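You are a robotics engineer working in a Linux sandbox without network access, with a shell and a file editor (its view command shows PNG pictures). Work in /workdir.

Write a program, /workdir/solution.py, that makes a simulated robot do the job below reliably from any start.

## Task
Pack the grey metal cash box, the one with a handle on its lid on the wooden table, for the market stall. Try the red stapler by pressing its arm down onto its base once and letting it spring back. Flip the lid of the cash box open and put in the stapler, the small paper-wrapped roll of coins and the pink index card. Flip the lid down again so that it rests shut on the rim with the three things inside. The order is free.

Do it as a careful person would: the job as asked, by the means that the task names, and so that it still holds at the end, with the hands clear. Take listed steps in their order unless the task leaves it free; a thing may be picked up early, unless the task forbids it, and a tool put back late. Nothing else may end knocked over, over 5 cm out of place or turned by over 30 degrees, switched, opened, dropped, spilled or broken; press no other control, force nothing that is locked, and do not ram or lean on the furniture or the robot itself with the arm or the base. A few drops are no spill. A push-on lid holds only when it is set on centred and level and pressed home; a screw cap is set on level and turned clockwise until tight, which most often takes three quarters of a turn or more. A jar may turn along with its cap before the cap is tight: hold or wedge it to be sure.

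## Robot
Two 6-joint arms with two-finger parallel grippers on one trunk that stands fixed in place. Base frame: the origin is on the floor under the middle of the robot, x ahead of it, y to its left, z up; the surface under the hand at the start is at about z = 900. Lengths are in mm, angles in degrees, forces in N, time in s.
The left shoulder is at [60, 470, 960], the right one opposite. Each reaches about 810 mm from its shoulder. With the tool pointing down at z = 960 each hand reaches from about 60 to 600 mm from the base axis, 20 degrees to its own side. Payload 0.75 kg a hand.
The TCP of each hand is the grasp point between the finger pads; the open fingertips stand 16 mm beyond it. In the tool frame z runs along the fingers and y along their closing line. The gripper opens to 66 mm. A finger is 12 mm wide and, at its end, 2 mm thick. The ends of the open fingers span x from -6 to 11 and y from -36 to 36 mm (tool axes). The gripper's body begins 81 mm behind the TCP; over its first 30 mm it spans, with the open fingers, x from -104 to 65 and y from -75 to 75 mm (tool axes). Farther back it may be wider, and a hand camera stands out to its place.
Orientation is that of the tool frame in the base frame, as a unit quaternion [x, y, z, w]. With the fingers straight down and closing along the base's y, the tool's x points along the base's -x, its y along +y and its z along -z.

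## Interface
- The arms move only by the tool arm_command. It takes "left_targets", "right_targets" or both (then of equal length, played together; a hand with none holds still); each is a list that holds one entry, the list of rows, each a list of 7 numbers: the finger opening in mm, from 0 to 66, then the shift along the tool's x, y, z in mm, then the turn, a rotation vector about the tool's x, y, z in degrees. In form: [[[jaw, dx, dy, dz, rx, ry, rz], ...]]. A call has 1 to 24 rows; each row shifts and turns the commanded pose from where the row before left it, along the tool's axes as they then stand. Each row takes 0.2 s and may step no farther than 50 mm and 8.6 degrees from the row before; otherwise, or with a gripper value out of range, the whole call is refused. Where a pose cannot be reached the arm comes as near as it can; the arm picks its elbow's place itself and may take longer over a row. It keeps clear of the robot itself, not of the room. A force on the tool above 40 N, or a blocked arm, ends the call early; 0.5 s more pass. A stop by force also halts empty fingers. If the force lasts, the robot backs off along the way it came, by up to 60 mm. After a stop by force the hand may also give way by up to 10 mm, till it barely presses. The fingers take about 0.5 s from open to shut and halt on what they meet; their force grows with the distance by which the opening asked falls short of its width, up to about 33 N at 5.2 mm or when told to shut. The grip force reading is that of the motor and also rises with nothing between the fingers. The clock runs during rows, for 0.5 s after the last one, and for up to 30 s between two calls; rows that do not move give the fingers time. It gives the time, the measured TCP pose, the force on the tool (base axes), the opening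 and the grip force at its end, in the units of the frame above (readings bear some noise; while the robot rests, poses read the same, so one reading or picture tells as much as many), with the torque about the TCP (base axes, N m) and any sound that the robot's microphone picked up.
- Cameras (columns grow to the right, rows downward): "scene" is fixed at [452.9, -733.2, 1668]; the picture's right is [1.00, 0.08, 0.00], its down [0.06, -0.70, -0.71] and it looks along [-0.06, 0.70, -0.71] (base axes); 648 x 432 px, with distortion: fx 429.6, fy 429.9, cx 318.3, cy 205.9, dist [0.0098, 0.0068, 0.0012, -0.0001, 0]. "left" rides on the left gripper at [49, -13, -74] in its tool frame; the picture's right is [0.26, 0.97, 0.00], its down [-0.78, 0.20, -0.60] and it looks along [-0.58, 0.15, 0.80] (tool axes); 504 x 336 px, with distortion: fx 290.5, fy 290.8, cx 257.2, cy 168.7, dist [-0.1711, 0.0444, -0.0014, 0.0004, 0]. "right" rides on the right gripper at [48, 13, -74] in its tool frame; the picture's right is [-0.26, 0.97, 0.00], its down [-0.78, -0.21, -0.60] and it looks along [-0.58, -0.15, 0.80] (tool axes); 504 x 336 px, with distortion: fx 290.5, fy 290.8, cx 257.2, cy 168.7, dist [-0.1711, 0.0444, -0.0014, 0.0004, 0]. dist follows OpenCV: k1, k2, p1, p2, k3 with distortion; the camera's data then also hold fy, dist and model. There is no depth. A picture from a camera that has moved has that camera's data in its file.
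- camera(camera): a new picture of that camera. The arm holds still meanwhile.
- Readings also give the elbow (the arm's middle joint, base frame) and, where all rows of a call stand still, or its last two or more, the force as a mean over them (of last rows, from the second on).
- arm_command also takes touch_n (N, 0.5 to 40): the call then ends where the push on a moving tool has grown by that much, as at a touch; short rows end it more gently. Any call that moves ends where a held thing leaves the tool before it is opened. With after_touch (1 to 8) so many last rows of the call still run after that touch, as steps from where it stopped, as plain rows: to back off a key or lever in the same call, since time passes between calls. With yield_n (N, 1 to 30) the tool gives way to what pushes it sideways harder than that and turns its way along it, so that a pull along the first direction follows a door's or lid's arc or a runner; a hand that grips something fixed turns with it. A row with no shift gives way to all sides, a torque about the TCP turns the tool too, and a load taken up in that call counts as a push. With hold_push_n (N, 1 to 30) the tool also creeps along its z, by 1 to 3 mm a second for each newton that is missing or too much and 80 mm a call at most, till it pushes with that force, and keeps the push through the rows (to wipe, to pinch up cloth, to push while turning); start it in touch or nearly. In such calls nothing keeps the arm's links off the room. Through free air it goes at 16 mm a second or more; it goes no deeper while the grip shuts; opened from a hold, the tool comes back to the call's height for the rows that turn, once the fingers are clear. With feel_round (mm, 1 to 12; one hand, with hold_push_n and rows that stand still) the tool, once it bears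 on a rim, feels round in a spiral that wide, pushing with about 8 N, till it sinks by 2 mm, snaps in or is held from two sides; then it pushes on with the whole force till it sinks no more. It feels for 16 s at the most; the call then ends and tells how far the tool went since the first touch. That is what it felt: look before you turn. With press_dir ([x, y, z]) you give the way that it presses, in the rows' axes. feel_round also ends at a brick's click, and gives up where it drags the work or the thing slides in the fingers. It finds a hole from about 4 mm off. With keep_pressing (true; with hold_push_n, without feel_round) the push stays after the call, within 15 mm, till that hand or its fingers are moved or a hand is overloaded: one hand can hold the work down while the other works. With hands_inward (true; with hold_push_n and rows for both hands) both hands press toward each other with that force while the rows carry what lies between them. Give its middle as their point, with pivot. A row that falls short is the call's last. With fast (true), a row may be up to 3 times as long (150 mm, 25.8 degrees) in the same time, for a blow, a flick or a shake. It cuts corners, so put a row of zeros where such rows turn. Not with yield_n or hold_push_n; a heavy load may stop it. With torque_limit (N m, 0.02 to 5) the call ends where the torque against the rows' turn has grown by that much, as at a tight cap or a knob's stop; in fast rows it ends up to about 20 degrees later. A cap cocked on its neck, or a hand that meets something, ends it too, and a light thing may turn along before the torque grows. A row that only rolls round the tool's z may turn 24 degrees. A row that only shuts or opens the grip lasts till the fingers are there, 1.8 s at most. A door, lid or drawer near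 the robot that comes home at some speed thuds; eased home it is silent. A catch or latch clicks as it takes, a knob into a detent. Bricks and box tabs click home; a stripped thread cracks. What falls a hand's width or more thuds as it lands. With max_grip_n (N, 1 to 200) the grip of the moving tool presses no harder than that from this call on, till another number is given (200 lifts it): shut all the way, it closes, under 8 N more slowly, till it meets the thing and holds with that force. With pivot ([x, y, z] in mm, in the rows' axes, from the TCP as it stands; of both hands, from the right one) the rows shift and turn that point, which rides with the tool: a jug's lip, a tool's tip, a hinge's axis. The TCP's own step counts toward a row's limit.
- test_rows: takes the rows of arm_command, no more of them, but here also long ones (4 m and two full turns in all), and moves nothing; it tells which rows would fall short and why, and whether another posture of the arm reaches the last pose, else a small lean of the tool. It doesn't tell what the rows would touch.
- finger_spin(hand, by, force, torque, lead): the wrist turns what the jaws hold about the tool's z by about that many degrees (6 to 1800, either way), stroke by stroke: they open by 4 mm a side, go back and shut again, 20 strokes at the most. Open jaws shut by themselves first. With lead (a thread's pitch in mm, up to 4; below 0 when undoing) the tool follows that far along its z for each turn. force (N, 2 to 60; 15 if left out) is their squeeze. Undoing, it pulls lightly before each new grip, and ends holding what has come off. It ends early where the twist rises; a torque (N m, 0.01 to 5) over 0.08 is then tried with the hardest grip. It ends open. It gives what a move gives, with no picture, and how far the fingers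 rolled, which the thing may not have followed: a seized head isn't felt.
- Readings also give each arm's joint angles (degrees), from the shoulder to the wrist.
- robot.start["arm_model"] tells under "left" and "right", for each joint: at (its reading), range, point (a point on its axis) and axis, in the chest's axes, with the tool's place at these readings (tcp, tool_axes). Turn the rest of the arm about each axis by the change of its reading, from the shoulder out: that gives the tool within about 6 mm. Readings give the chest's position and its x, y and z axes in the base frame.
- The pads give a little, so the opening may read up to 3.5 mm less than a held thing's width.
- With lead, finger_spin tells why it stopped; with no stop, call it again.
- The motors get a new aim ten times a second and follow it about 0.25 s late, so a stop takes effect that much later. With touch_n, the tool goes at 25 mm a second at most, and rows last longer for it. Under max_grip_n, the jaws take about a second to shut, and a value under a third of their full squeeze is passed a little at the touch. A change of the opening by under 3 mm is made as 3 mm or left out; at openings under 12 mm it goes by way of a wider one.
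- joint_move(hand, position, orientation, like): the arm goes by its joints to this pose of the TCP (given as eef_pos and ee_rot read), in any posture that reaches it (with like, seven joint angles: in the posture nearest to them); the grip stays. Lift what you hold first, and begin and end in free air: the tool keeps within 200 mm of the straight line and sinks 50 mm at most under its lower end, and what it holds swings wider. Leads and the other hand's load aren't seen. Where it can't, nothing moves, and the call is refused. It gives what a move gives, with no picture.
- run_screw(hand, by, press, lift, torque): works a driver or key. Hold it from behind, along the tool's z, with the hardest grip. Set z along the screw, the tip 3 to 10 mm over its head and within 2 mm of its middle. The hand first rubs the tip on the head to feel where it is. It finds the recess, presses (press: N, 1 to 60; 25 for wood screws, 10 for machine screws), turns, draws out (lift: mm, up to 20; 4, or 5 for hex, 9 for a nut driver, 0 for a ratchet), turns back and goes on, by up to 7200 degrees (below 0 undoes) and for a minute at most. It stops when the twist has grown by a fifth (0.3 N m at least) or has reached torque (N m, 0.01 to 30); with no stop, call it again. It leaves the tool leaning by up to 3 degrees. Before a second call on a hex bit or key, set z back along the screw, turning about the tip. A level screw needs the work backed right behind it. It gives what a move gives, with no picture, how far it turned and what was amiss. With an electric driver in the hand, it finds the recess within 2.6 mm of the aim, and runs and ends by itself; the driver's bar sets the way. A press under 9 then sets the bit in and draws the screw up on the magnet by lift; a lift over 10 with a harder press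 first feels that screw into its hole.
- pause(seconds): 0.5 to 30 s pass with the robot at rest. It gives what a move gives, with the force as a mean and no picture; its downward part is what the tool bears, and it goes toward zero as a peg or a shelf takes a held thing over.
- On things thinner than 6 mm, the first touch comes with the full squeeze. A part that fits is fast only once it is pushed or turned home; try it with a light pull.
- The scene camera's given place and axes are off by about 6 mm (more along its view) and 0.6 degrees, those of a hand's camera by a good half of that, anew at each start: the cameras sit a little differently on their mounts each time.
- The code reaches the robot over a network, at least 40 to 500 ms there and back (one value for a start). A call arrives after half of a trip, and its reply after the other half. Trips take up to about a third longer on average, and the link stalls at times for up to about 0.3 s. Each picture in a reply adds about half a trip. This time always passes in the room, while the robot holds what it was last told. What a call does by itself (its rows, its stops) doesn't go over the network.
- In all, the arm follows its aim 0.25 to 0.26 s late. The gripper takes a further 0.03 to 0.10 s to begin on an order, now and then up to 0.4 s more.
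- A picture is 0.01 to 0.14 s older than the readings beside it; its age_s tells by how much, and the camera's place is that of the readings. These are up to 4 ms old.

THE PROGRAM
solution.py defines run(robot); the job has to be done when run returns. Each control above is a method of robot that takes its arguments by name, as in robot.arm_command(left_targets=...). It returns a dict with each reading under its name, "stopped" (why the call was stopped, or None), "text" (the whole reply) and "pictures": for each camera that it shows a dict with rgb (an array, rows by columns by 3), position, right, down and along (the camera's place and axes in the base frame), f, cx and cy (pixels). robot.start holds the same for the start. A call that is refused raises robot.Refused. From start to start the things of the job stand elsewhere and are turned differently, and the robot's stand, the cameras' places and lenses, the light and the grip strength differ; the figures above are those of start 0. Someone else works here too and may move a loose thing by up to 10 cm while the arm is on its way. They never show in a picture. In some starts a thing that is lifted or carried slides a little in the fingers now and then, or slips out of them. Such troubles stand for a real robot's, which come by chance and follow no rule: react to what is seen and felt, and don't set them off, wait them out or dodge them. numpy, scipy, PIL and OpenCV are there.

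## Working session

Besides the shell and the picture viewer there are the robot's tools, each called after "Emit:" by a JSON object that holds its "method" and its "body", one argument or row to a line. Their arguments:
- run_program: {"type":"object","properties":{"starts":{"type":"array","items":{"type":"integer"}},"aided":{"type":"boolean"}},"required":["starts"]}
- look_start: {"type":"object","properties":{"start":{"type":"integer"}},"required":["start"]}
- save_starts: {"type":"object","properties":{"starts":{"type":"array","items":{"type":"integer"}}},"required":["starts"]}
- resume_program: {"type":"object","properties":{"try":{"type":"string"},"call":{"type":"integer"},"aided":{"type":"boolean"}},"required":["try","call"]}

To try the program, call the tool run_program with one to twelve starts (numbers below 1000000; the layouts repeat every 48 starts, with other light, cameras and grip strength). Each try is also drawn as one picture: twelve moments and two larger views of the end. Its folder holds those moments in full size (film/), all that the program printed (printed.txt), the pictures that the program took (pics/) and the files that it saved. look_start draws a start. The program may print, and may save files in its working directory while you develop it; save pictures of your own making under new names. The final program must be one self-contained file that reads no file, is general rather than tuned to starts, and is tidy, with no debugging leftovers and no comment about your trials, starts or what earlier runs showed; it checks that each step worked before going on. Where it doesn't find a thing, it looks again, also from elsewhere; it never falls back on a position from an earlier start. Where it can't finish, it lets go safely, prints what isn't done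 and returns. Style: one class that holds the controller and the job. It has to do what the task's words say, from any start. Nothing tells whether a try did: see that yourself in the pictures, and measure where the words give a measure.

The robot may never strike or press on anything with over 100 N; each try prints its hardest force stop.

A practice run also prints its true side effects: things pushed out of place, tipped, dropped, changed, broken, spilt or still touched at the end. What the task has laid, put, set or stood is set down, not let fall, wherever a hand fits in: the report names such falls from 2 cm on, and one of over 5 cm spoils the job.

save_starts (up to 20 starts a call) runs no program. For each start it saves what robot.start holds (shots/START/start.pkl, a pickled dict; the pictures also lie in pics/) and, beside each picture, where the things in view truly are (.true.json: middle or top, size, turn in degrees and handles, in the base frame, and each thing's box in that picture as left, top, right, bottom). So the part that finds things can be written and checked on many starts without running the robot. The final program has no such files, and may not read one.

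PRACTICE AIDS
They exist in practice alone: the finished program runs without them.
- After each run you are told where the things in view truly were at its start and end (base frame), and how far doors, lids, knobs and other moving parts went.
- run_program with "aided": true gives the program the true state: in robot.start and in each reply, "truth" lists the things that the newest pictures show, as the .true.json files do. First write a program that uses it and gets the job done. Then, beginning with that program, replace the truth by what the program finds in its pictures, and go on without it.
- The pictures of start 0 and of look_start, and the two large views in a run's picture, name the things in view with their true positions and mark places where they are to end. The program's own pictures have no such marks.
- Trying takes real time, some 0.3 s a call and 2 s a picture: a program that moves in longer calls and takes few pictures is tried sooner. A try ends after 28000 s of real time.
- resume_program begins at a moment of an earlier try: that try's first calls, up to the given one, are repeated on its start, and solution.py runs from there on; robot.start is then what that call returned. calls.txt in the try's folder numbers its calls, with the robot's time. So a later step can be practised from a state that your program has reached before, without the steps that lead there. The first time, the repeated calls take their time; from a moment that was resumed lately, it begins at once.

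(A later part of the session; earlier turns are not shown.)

```bash
cd /workdir; ls; wc -l parts/* tools/*; cat parts/a_base.py parts/b_class.py parts/c_shapes.py
```

```text
__pycache__
exp
parts
pics
runs
shots
solution.py
src
start0
tools
view
   129 parts/a_base.py
    20 parts/b_class.py
    65 parts/c_shapes.py
    55 parts/d_kin.py
   333 parts/e_vision.py
   130 parts/f_motion.py
    91 parts/g_room.py
   162 parts/h_look.py
    26 tools/an1.py
    12 tools/an2.py
    13 tools/an3.py
    32 tools/an4.py
    16 tools/an5.py
    27 tools/an6.py
    14 tools/an7.py
     4 tools/build.py
    27 tools/camlib.py
    20 tools/col.py
    12 tools/crop.py
    16 tools/devlog.py
   103 tools/efit.py
    27 tools/fake.py
    47 tools/gfit.py
    72 tools/gfit2.py
    12 tools/mm.py
     8 tools/mont.py
    18 tools/plot.py
    13 tools/summ.py
    17 tools/t_finger.py
    38 tools/t_finger2.py
     7 tools/t_g.py
    21 tools/t_g2.py
    10 tools/t_handle.py
     9 tools/t_maps.py
    28 tools/t_pri.py
    21 tools/t_ref.py
     7 tools/t_scene.py
     8 tools/t_sur.py
    15 tools/truth.py
    27 tools/vis.py
  1712 total
"""Pack the cash box: try the stapler, open the lid, put the three things in and shut it.

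Lengths are in mm and angles in degrees. Poses are 4 x 4 matrices, and the geometry
helpers take whole stacks of them, so that many candidate motions are rated at once.
"""
from types import SimpleNamespace

import cv2
import numpy as np
from scipy.ndimage import maximum_filter
from scipy.spatial.transform import Rotation

X, Y, Z = 0, 1, 2
TABLE = 900.0

# The arm, as six joints: waist, shoulder, elbow, forearm roll, wrist pitch, tool roll.
UPPER_ARM, FOREARM, HAND, CRANK = 305.9, 300.0, 199.7, 11.31
JOINT_LOW = np.array([-110.0, -65, 52, -155, 18, -160])
JOINT_HIGH = np.array([110.0, 62, 158, 155, 117, 160])
JOINT_RESERVE = np.array([10, 5, 12, 10, 7, 8])
DEAD_BAND = np.array([0.12, 0.15, 0.2, 0.35, 0.35, 0.6])
FRICTION = np.array([0.15, 0.1, 0.1, 0.2, 0.25, 0.2])
LOAD_FRICTION = np.array([0, 0.1, 0.07, 0, 0, 0])
SAG = np.array([0, 0.14, 0.1, 0, 0, 0])
TIP = 16.0
OPEN = 66.0
FINGER = np.array([(x, y, z) for xs, y, z in (((-2.2, 7.8), 0, 16), ((-2.2, 7.8), 1.7, 16),
                                              ((-10.3, 12.1), 2.1, -8), ((-11, 12.8), 11.6, -8)) for x in xs])

# The things. The box's y points to its front, the stapler's x to its nose.
BOX, STAPLER, COINS, CARD, STAMP = "cash box", "stapler", "coin roll", "index card", "stamp"
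BOX_FLOOR = 4.0
HINGE_Y, HINGE_Z, LID_OPEN = -86.0, 54.0, 105.0
LID_BLOCKS = [((0, 0, 78), (120, 79, 4)), ((0, 82, 65), (124, 2, 11)), ((0, -82, 65), (124, 2, 11)),
              ((123, 0, 65), (2, 83, 11)), ((-123, 0, 65), (2, 83, 11)), ((0, 0, 85), (47, 5, 5))]


def turn(axis, degrees):
    """Rotation about a coordinate axis."""
    angle = np.radians(degrees)
    i, j = (axis + 1) % 3, (axis + 2) % 3
    pose = np.zeros(np.shape(angle) + (4, 4))
    pose[..., 3, 3] = pose[..., axis, axis] = 1
    pose[..., i, i] = pose[..., j, j] = np.cos(angle)
    pose[..., j, i] = np.sin(angle)
    pose[..., i, j] = -np.sin(angle)
    return pose


def shift(x=0.0, y=0.0, z=0.0):
    """Translation."""
    pose = np.zeros(np.broadcast(x, y, z).shape + (4, 4)) + np.eye(4)
    pose[..., X, 3], pose[..., Y, 3], pose[..., Z, 3] = x, y, z
    return pose


def motion(step):
    """Pose of a step given as a translation followed by a rotation vector."""
    step = np.asarray(step, float)
    pose = shift(step[..., 0], step[..., 1], step[..., 2])
    pose[..., :3, :3] = Rotation.from_rotvec(np.radians(step[..., 3:])).as_matrix()
    return pose


def step_between(first, second):
    """The step, in the axes of the first pose, that leads to the second."""
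    change = inverse(first) @ second
    return np.r_[change[:3, 3], np.degrees(Rotation.from_matrix(change[:3, :3]).as_rotvec())]


def inverse(pose):
    result = np.zeros_like(pose)
    result[..., :3, :3] = np.swapaxes(pose[..., :3, :3], -1, -2)
    result[..., :3, 3:] = -result[..., :3, :3] @ pose[..., :3, 3:]
    result[..., 3, 3] = 1
    return result


def apply(pose, points):
    return points @ np.swapaxes(pose[..., :3, :3], -1, -2) + pose[..., None, :3, 3]


def aimed(azimuth, tilt, roll):
    """Tool orientation: tilted from straight down toward an azimuth, then rolled."""
    return turn(Z, azimuth) @ turn(Y, 180 - tilt) @ turn(Z, roll)


def lying(x, y, yaw, height=0.0):
    """Pose of a thing that lies on the table."""
    return shift(x, y, TABLE + height) @ turn(Z, yaw)


def hinged(angle):
    """Turns points of the box's frame along with its lid."""
    return shift(0, HINGE_Y, HINGE_Z) @ turn(X, angle) @ shift(0, -HINGE_Y, -HINGE_Z)


def wrapped(degrees, period=360):
    return (degrees + period / 2) % period - period / 2


def bearing(y, x):
    return np.degrees(np.arctan2(y, x))


def rounded_outline(half_x, half_y, z, radius=8.0):
    """Corner points of a level rectangle with rounded corners."""
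    angles = np.radians(np.arange(4)[:, None] * 90 + [0, 45, 90])
    x = np.array([[1], [-1], [-1], [1]]) * (half_x - radius) + radius * np.cos(angles)
    y = np.array([[1], [1], [-1], [-1]]) * (half_y - radius) + radius * np.sin(angles)
    return np.stack([x.ravel(), y.ravel(), np.full(12, float(z))], -1)


def border_probes(half_x, half_y, z, gap, spacing):
    """Probes (x, y, z, weight) just inside and just outside a level rectangle."""
    probes = []
    for sign in (1, -1):
        for offset, weight in ((-gap, 1), (gap, -1)):
            for x in np.linspace(gap - half_x, half_x - gap, int(2 * half_x / spacing) + 2)[1:-1]:
                probes.append((x, sign * (half_y + offset), z, weight))
            for y in np.linspace(gap - half_y, half_y - gap, int(2 * half_y / spacing) + 2)[1:-1]:
                probes.append((sign * (half_x + offset), y, z, weight))
    return probes


class Setback(Exception):
    """A step did not work out; the reason is its message."""


class CashBoxPacker:
    """Controls the two arms, one at a time, and does the job with them."""

    def __init__(self, robot):
        self.robot = robot
        self.random = np.random.default_rng(0)
        self.things = self.build_things()
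        self.arms = {name: SimpleNamespace(name=name, shoulder=np.array([60.0, y, 960.0]), jaw=OPEN, load=None,
                                           heading=np.ones(6), bias=np.zeros((2, 6)))
                     for name, y in (("left", 470), ("right", -470))}
        self.wood = {}
        self.lid = 0.0
        self.edge = None
        self.left_end = 170.0
        self.start_estimate()
        self.note(robot.start)
        for arm in self.arms.values():
            arm.home = arm.read
            arm.sight = self.make_view(arm.name, robot.start["pictures"][arm.name])

    # ---------------------------------------------------------------- shapes

    @staticmethod
    def build_things():
        """What the things look like: colour, convex parts, search probes and symmetry."""
        body = np.vstack([rounded_outline(119.2, 78.2, 0.5), rounded_outline(125, 84, 52.5)])
        lid = np.vstack([rounded_outline(125 - inset, 84 - inset, z)
                         for inset, z in ((0, 53), (2, 74), (7, 77), (18, 81.5))])
        stations = ((-70, 15.8, 27.6, 39.5), (-40, 17.2, 33.3, 47.2), (0, 17.5, 36.3, 54.5),
                    (40, 17.6, 44.9, 57.1), (66, 14.7, 45.9, 55.4))
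        cap = np.array([(x, side * y, z) for x, w, low, top in stations for side in (1, -1)
                        for y, z in ((w, low), (w, top - 6), (w - 3, top - 2), (w - 9, top))])
        cap_probes = [(x, y, z, weight) for x, z in ((-55, 38), (-30, 44), (0, 48), (25, 51), (50, 51))
                      for y, weight in ((-7, 1), (7, 1), (-31, -1), (31, -1))]
        cap_probes += [(-62, 0, 38, 2), (-84, 0, 38, -2), (59, 0, 51, 2), (80, 0, 51, -2)]
        around = np.radians(np.arange(0, 360, 30))
        roll = np.array([(x, 12.5 * np.sin(a), 12.5 + 12.5 * np.cos(a)) for x in (-35, 35) for a in around])
        band_probes = [(side * x, y, z, weight) for side in (1, -1)
                       for y, z in ((-9.5, 20.5), (-5, 24), (0, 24), (5, 24), (9.5, 20.5))
                       for x, weight in ((28.5, 1), (19, -0.5), (38, -0.3))]
        band_probes += [(x, y, 20.5, -0.5) for x in (-28.5, 28.5) for y in (-22, 22)]
        stamp = np.vstack([rounded_outline(31, 16, 1), rounded_outline(16, 16, 78)])
        stamp_probes = [(x, 0, 18, 1) for x in (-24, -15, 15, 24)] + [(0, 0, 35, 1), (0, 0, 50, 1)]
        stamp_probes += [(8 * np.sin(a), 8 * np.cos(a), 62, 1) for a in around[::2]]
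        stamp_probes += [(48 * np.sin(a), 34 * np.cos(a), z, -0.5) for a in around for z in (8, 62)]

        walls = [((0, 0, 2), (119, 78, 2))] + [((0, y, 27), (124, 4.5, 26)) for y in (-79.5, 79.5)]
        walls += [((x, 0, 27), (4.5, 83, 26)) for x in (-120.5, 120.5)]
        stapler_balls = [(x, 0, z, 19) for x, top in ((-57, 22), (-20, 33), (20, 38), (57, 38)) for z in (19, top)]
        card_balls = [(x, y, 1, 1) for x in np.linspace(-63, 63, 5) for y in (-37, 0, 37)]
        roll_balls = [(x, 0, 12.5, 12.5) for x in (-24, 0, 24)]

        def thing(balls=(), period=180, blur=3.0, zone=((440, -30), (180, 560)), **looks):
            return SimpleNamespace(balls=np.array(balls), period=period, blur=blur, zone=zone, found=False,
                                   packed=False, **looks)

        return {
            CARD: thing(colour="pink", sure=0.4, parts=[rounded_outline(63.5, 38, 1, 0.1)],
                        probes=border_probes(63.5, 38, 1, 4, 14),
                        blocks=[((0, 0, 0.5), (63.5, 38, 0.5))], balls=card_balls),
            STAPLER: thing(colour="red", sure=0.45, parts=[cap], probes=cap_probes, period=360, blur=5.0,
                           blocks=[((0, 0, 28.5), (75, 19, 28.5))], balls=stapler_balls),
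            BOX: thing(colour="grey", sure=0.18, parts=[body, lid], zone=((540, -100), (220, 290)), blocks=walls,
                       probes=border_probes(121, 80, 12, 6, 22) + border_probes(122, 81, 74, 5, 22)),
            COINS: thing(colour="orange", sure=0.35, parts=[roll], probes=band_probes, blur=1.0,
                         blocks=[((0, 0, 12.5), (35, 13, 12.5))], balls=roll_balls),
            STAMP: thing(colour="brown", sure=0.3, parts=[stamp], probes=stamp_probes, zone=((400, -380), (120, 300)),
                         blocks=[((0, 0, 43), (38, 26, 43))]),
        }

    @staticmethod
    def hand_balls(jaw):
        """Balls (x, y, z, radius) in the tool's frame that fill the gripper and the wrist."""
        balls = []
        for z, half_width, thickness in ((14.5, 5.5, 3), (8, 7, 5), (0, 9, 8), (-10, 12, 12), (-22, 16, 17),
                                         (-36, 22, 23), (-52, 28, 28), (-68, 22, 26)):
            radius = thickness / 2
            middle = np.interp(z, [-12, 16], [0, 2.8])
            balls += [(middle + x * (half_width - radius), y * (jaw / 2 + radius), z, radius)
                      for x in (-1, 1) for y in (-1, 1)]
        balls += [(x, y, -91, 18) for x in (-8, 8) for y in (-62, -37, -12, 12, 37, 62)]
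        balls += [(50, -13, -84, 17), (50, 13, -84, 17), (-50, 0, -124, 22), (-84, -13, -118, 25),
                  (-84, 13, -118, 25), (0, 0, -128, 36), (0, 0, -164, 42), (0, 0, -HAND, 48)]
        return np.array(balls)
```

```bash
cd /workdir; cat parts/d_kin.py parts/f_motion.py parts/g_room.py
```

```text
    # ------------------------------------------------------------ kinematics

    @staticmethod
    def links(arm, joints):
        """Frames at the shoulder, the elbow, the wrist (before and after its pitch) and the TCP."""
        waist, shoulder, elbow, roll, pitch, spin = np.moveaxis(joints, -1, 0)
        upper = shift(*arm.shoulder) @ turn(Z, waist) @ turn(Y, shoulder + CRANK)
        fore = upper @ shift(z=UPPER_ARM) @ turn(Y, elbow - CRANK)
        wrist = fore @ shift(z=FOREARM) @ turn(Z, roll)
        hand = wrist @ turn(Y, pitch)
        return upper, fore, wrist, hand, hand @ shift(z=HAND) @ turn(Z, spin)

    def tool_at(self, arm, joints):
        return self.links(arm, joints)[-1]

    @staticmethod
    def joints_for(arm, pose):
        """Joint angles for a tool pose. Out of reach, the elbow's angle sinks below its range."""
        wrist = pose[..., :3, 3] - HAND * pose[..., :3, Z] - arm.shoulder
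        waist = bearing(wrist[..., Y], wrist[..., X])
        distance = np.linalg.norm(wrist, axis=-1)
        cosine = (distance ** 2 - UPPER_ARM ** 2 - FOREARM ** 2) / (2 * UPPER_ARM * FOREARM)
        bend = np.arccos(np.clip(cosine, -1, 1))
        rise = (bearing(np.hypot(wrist[..., X], wrist[..., Y]), wrist[..., Z])
                - bearing(FOREARM * np.sin(bend), UPPER_ARM + FOREARM * np.cos(bend)))
        bend = np.degrees(bend)
        rest = turn(Y, -rise - bend) @ turn(Z, -waist) @ pose
        beyond = np.maximum(distance - UPPER_ARM - FOREARM, 0)
        return np.stack([waist, rise - CRANK, bend + CRANK - beyond / 2, bearing(rest[..., Y, Z], rest[..., X, Z]),
                         np.degrees(np.arccos(np.clip(rest[..., Z, Z], -1, 1))),
                         bearing(rest[..., Z, Y], -rest[..., Z, X])], -1)

    def weight_torques(self, arm, joints):
        """Rough torque (N m) of the arm's own weight about each joint."""
        upper, fore, wrist, hand, _ = self.links(arm, joints)
        masses = np.array([0.8, 0.8, 0.25, 0.8])
        centres = np.array([(frame @ shift(z=z))[:3, 3]
                            for frame, z in ((upper, UPPER_ARM / 2), (fore, FOREARM / 2), (wrist, 0), (hand, 85))])
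        torques = np.zeros(6)
        for joint, (frame, axis) in enumerate(((upper, Y), (fore, Y), (wrist, Z), (wrist, Y))):
            moment = masses[joint:] @ np.cross(centres[joint:] - frame[:3, 3], [0, 0, -9.81e-3])
            torques[joint + 1] = moment @ frame[:3, axis]
        return torques

    def joint_errors(self, arm, torques, state):
        """How far the joints truly stand from their readings: an offset and a sag under weight."""
        return state[..., self.slots[arm.name, "offset"]] + state[..., self.slots[arm.name, "sag"]] * torques

    def arm_balls(self, arm, joints, balls):
        """Centres and radii of the hand's balls and of some along the forearm."""
        _, fore, _, _, tool = self.links(arm, joints)
        along = np.array([(0, 0, z) for z in np.linspace(0, FOREARM, 7)[:-1]])
        centres = np.concatenate([apply(tool, balls[:, :3]), apply(fore, along)], -2)
        return centres, np.r_[balls[:, 3], np.full(len(along), 48.0)]

    # ---------------------------------------------------------------- moving
    # Goals are true joint angles. The commands add the joints' estimated errors, their
    # friction and sag, and a bias that is learned from where the arm comes to rest.

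    def note(self, reply):
        self.heard = str(reply.get("heard", ""))
        for arm in self.arms.values():
            arm.measured = shift(*reply[arm.name + "_eef_pos"])
            arm.measured[:3, :3] = Rotation.from_quat(reply[arm.name + "_ee_rot"]).as_matrix()
            arm.read = self.joints_for(arm, arm.measured)
            arm.width = reply[arm.name + "_grip_width"]

    def true_joints(self, arm):
        return arm.read + self.joint_errors(arm, self.weight_torques(arm, arm.read), self.state)

    def tool(self, arm):
        return self.tool_at(arm, self.true_joints(arm))

    def anchor(self, arm):
        """Make the commanded pose, which all rows start from, a known one."""
        arm.command = arm.measured
        self.note(self.robot.joint_move(hand=arm.name, position=arm.command[:3, 3].tolist(),
                                        orientation=Rotation.from_matrix(arm.command[:3, :3]).as_quat().tolist()))
        arm.goal = self.true_joints(arm)

    def send(self, arm, poses, **options):
        """Command tool poses, in rows of an allowed length."""
        rows = []
        for pose in poses:
            step = step_between(arm.command, pose)
            for left in range(int(max(np.linalg.norm(step[:3]) / 48, np.linalg.norm(step[3:]) / 8.3)) + 1, 0, -1):
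                step = step_between(arm.command, pose) / left
                rows.append([float(arm.jaw)] + step.tolist())
                arm.command = arm.command @ motion(step)
        for first in range(0, len(rows), 24):
            reply = self.robot.arm_command(**{arm.name + "_targets": [rows[first:first + 24]]}, **options)
            self.note(reply)
            if reply["stopped"]:
                arm.command, arm.goal = arm.measured, self.true_joints(arm)
                if "measured" not in reply["stopped"]:
                    self.anchor(arm)
                raise Setback(reply["stopped"])

    def drive(self, arm, path, free=True):
        """Go through joint positions. In touch with something (not free), the misses teach nothing."""
        reference = self.true_joints(arm) if free else arm.goal
        commands = []
        for joints in path:
            moving = abs(joints - reference) > DEAD_BAND
            arm.heading = np.where(moving, np.sign(joints - reference), arm.heading)
            reference = np.where(moving | ((joints - reference) * arm.heading > 0), joints, reference)
            torques = self.weight_torques(arm, joints)
            lag = (SAG * torques - (FRICTION + LOAD_FRICTION * abs(torques)) * arm.heading
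                   + np.where(arm.heading > 0, *arm.bias))
            commands.append(self.tool_at(arm, joints - self.joint_errors(arm, torques, self.state) - lag))
        self.send(arm, commands)
        arm.goal = path[-1]
        if free:
            miss = np.clip(self.true_joints(arm) - arm.goal, -0.9, 0.9)
            arm.bias += np.where(miss * arm.heading < 0, 0.8, 0.4) * miss * [arm.heading > 0, arm.heading < 0]

    @staticmethod
    def eased(count):
        """Shares of a move's way, with short last steps."""
        return np.r_[np.arange(1, count), count - 0.5, count - 0.2, count] / count

    def glide(self, arm, poses, pace=20.0, free=True):
        """Go through one or more tool poses on straight lines, by about pace mm a row."""
        poses, last, way = np.reshape(poses, (-1, 4, 4)), self.tool_at(arm, arm.goal), []
        for number, pose in enumerate(poses, 1):
            step = step_between(last, pose)
            count = int(max(np.linalg.norm(step[:3]) / pace, np.linalg.norm(step[3:]) / 5)) + 1
            shares = self.eased(count) if number == len(poses) else np.arange(1, count + 1) / count
            way.extend(last @ motion(shares[:, None] * step))
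            last = pose
        path = self.joints_for(arm, np.array(way))
        if ((path < JOINT_LOW - JOINT_RESERVE) | (path > JOINT_HIGH + JOINT_RESERVE)).any():
            raise Setback("the way is out of reach")
        self.drive(arm, path, free)

    def settle(self, arm, tolerance=1.5):
        """Correct what is left between the goal and where the tool rests."""
        for _ in range(3):
            if np.linalg.norm((self.tool(arm) - self.tool_at(arm, arm.goal))[:3, 3]) < tolerance:
                return
            self.drive(arm, [arm.goal] * 2)

    def set_jaw(self, arm, opening):
        if opening != arm.jaw:
            arm.jaw = opening
            self.send(arm, [arm.command] * 2)

    def travel(self, arm, target):
        """Go to joint angles through free air, by a detour where the straight way is not clear."""
        start = self.true_joints(arm)
        jaw = max(arm.jaw, arm.width)
        shares = np.linspace(0, 1, 13)[:, None]

        def gaps(paths):
            return self.gaps(arm, paths, jaw, self.blocks(self.lid, without=[arm.load]), self.load_balls(arm))

        ends = gaps(np.array([start, target]))
        wanted = np.minimum(ends[0] + 120 * shares[:, 0], ends[1] + 120 * (1 - shares[:, 0])).clip(None, 15) - 3

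        def bent(shares, *bulge):
            bulge = np.stack(bulge, -1)[..., None, :]
            return (start + shares * (target - start) + bulge[..., :6] * np.sin(np.pi * shares)
                    + bulge[..., 6:] * np.sin(2 * np.pi * shares))

        def recipe(*bulge):
            paths = bent(shares, *bulge)
            inside = np.minimum(paths - JOINT_LOW, JOINT_HIGH - paths) + JOINT_RESERVE
            return [inside / 2, (gaps(paths) - wanted) / 3], np.square(bulge).sum(0) / 1000

        bulge = np.zeros(12)
        if (gaps(bent(shares, *bulge)) < wanted).any():
            bulge = self.best([self.optimise(recipe, [(-45, 45)] * 6 + [(-20, 20)] * 6, 300)], "no clear way").values
        tools = self.tool_at(arm, bent(shares, *bulge))
        steps = np.array([step_between(*pair) for pair in zip(tools, tools[1:])])
        rows = np.maximum(np.linalg.norm(steps[:, :3], axis=1) / 36, np.linalg.norm(steps[:, 3:], axis=1) / 7)
        rows = np.r_[0, np.cumsum(rows + 1e-6)]
        marks = np.interp(self.eased(int(rows[-1]) + 1) * rows[-1], rows, shares[:, 0])
        self.drive(arm, bent(marks[:, None], *bulge))

    def take_turn(self, arm):
        """Park the other arm, so that this one has the table to itself."""
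        for other in self.arms.values():
            if other is not arm and abs(other.read - other.home).max() > 8:
                self.travel(other, other.home)

    # -------------------------------------------------------------- planning
    # A recipe turns a batch of trial values into slacks and a dislike. A slack under 0
    # rules a trial out; from 1 on it is comfortable.

    def blocks(self, lid, without=()):
        """Boxes that the arms keep clear of: name, pose and half sizes."""
        near, far = (self.edge, self.edge) if self.edge else (280, 400)
        fixed = [("table", (near, 1400), (-1200, 1200), (400, TABLE)),
                 ("stand", (-500, 195), (-700, 700), (400, 835)),
                 ("tray", (near + 190, 1400), (-1200, 1200), (400, TABLE + 28)),
                 ("scales", (near + 20, 1400), (-1200, -440), (400, TABLE + 22)),
                 ("machines", (near + 400, 1400), (-1200, 1200), (400, 1800)),
                 ("shelves", (near + 150, 1400), (self.left_end, 1200), (400, 2000))]
        fixed += [("arm base", (0, 120), (y - 60, y + 60), (400, 1010)) for y in (470, -470)]
        if not self.edge:
            fixed.append(("unseen", (near, 1400), (-1200, 1200), (400, TABLE + 150)))
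        blocks = [(name, shift(*np.mean(spans, 1)), np.ptp(spans, axis=1) / 2) for name, *spans in fixed]
        for name, thing in self.things.items():
            if thing.found and name not in without:
                pose = self.pose_of(name)
                blocks += [(name, pose @ shift(*middle), half) for middle, half in thing.blocks]
                if name == BOX:
                    pose = pose @ hinged(lid)
                    blocks += [("lid", pose @ shift(*middle), half) for middle, half in LID_BLOCKS]
        return [block for block in blocks if block[0] not in without]

    def load_balls(self, arm):
        """The balls of what the arm carries, in the tool's frame."""
        if arm.load is None:
            return None
        balls = self.things[arm.load].balls
        return apply(arm.grip, balls[:, :3]), balls[:, 3]

    @staticmethod
    def distances(points, pose, half):
        """How far points lie outside a box (below 0: inside)."""
        local = abs(apply(inverse(pose).astype(np.float32), points)) - np.float32(half)
        x, y, z = local[..., X], local[..., Y], local[..., Z]
        outside = np.sqrt(np.maximum(x, 0) ** 2 + np.maximum(y, 0) ** 2 + np.maximum(z, 0) ** 2)
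        return outside + np.minimum(np.maximum(np.maximum(x, y), z), 0)

    def gaps(self, arm, joints, jaw, blocks, load=None, touch=None):
        """The least room around the arm, beyond a margin that grows away from the fingertips.

        touch tells, by a block's name, up to how many mm from their tips the fingers may touch it.
        """
        balls = self.hand_balls(jaw)
        centres, radii = self.arm_balls(arm, joints, balls)
        depths = np.r_[TIP - balls[:, Z], np.full(len(radii) - len(balls), 300)]
        radii = radii + np.interp(depths, [0, 110, 300], [1, 5, 12])
        if load is not None:
            centres = np.concatenate([centres, apply(self.tool_at(arm, joints), load[0])], -2)
            radii, depths = np.r_[radii, load[1] + 2], np.r_[depths, np.full(len(load[1]), 300)]
        centres, least = centres.astype(np.float32), np.inf
        for name, pose, half in blocks:
            first = np.searchsorted(np.maximum.accumulate(depths), (touch or {}).get(name, 0))
            room = self.distances(centres[..., first:, :], pose, half) - np.float32(radii[first:])
            least = np.minimum(least, room.min(-1))
        return least

    def slacks(self, arm, poses, jaw, blocks, load=None, touch=None):
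        """Slacks of a run of tool poses: joint ranges, joint jumps and room."""
        joints = self.joints_for(arm, poses)
        inside = np.minimum(joints - JOINT_LOW, JOINT_HIGH - joints) / 14
        jumps = (70 - abs(np.diff(joints, axis=-2))) / 25
        room = self.gaps(arm, joints, jaw, blocks, load, touch) / 10
        return [inside.min(-2), jumps.min((-2, -1), initial=1), room.min(-1)]

    def optimise(self, recipe, bounds, count=600):
        """Breed the best values within bounds."""
        low, high = np.array(bounds, float).T
        values = self.random.uniform(low, high, (3 * count, len(low)))
        for spread in (0.3, 0.2, 0.14, 0.1, 0.07, 0.05, 0.035, 0.025, 0.015, 0):
            slacks, dislike = recipe(*values.T)
            slacks = np.hstack([np.reshape(slack, (len(values), -1)) for slack in slacks])
            costs = (np.clip(1 - slacks, 0, 1) ** 2 + 10 * np.maximum(-slacks, 0) + 3 * (slacks < 0)).sum(1) + dislike
            order = np.argsort(costs)[:count // 20]
            plan = SimpleNamespace(values=values[order[0]], cost=costs[order[0]], slack=slacks[order[0]].min())
            values = np.repeat(values[order], 20, axis=0)
            noise = self.random.normal(size=values.shape) * (self.random.random(values.shape) < 0.5)
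            noise[::20] = 0
            values = np.clip(values + spread * (high - low) * noise, low, high)
        return plan

    @staticmethod
    def best(plans, complaint):
        plans = [plan for plan in plans if plan.slack >= 0]
        if not plans:
            raise Setback(complaint)
        return min(plans, key=lambda plan: plan.cost)
```

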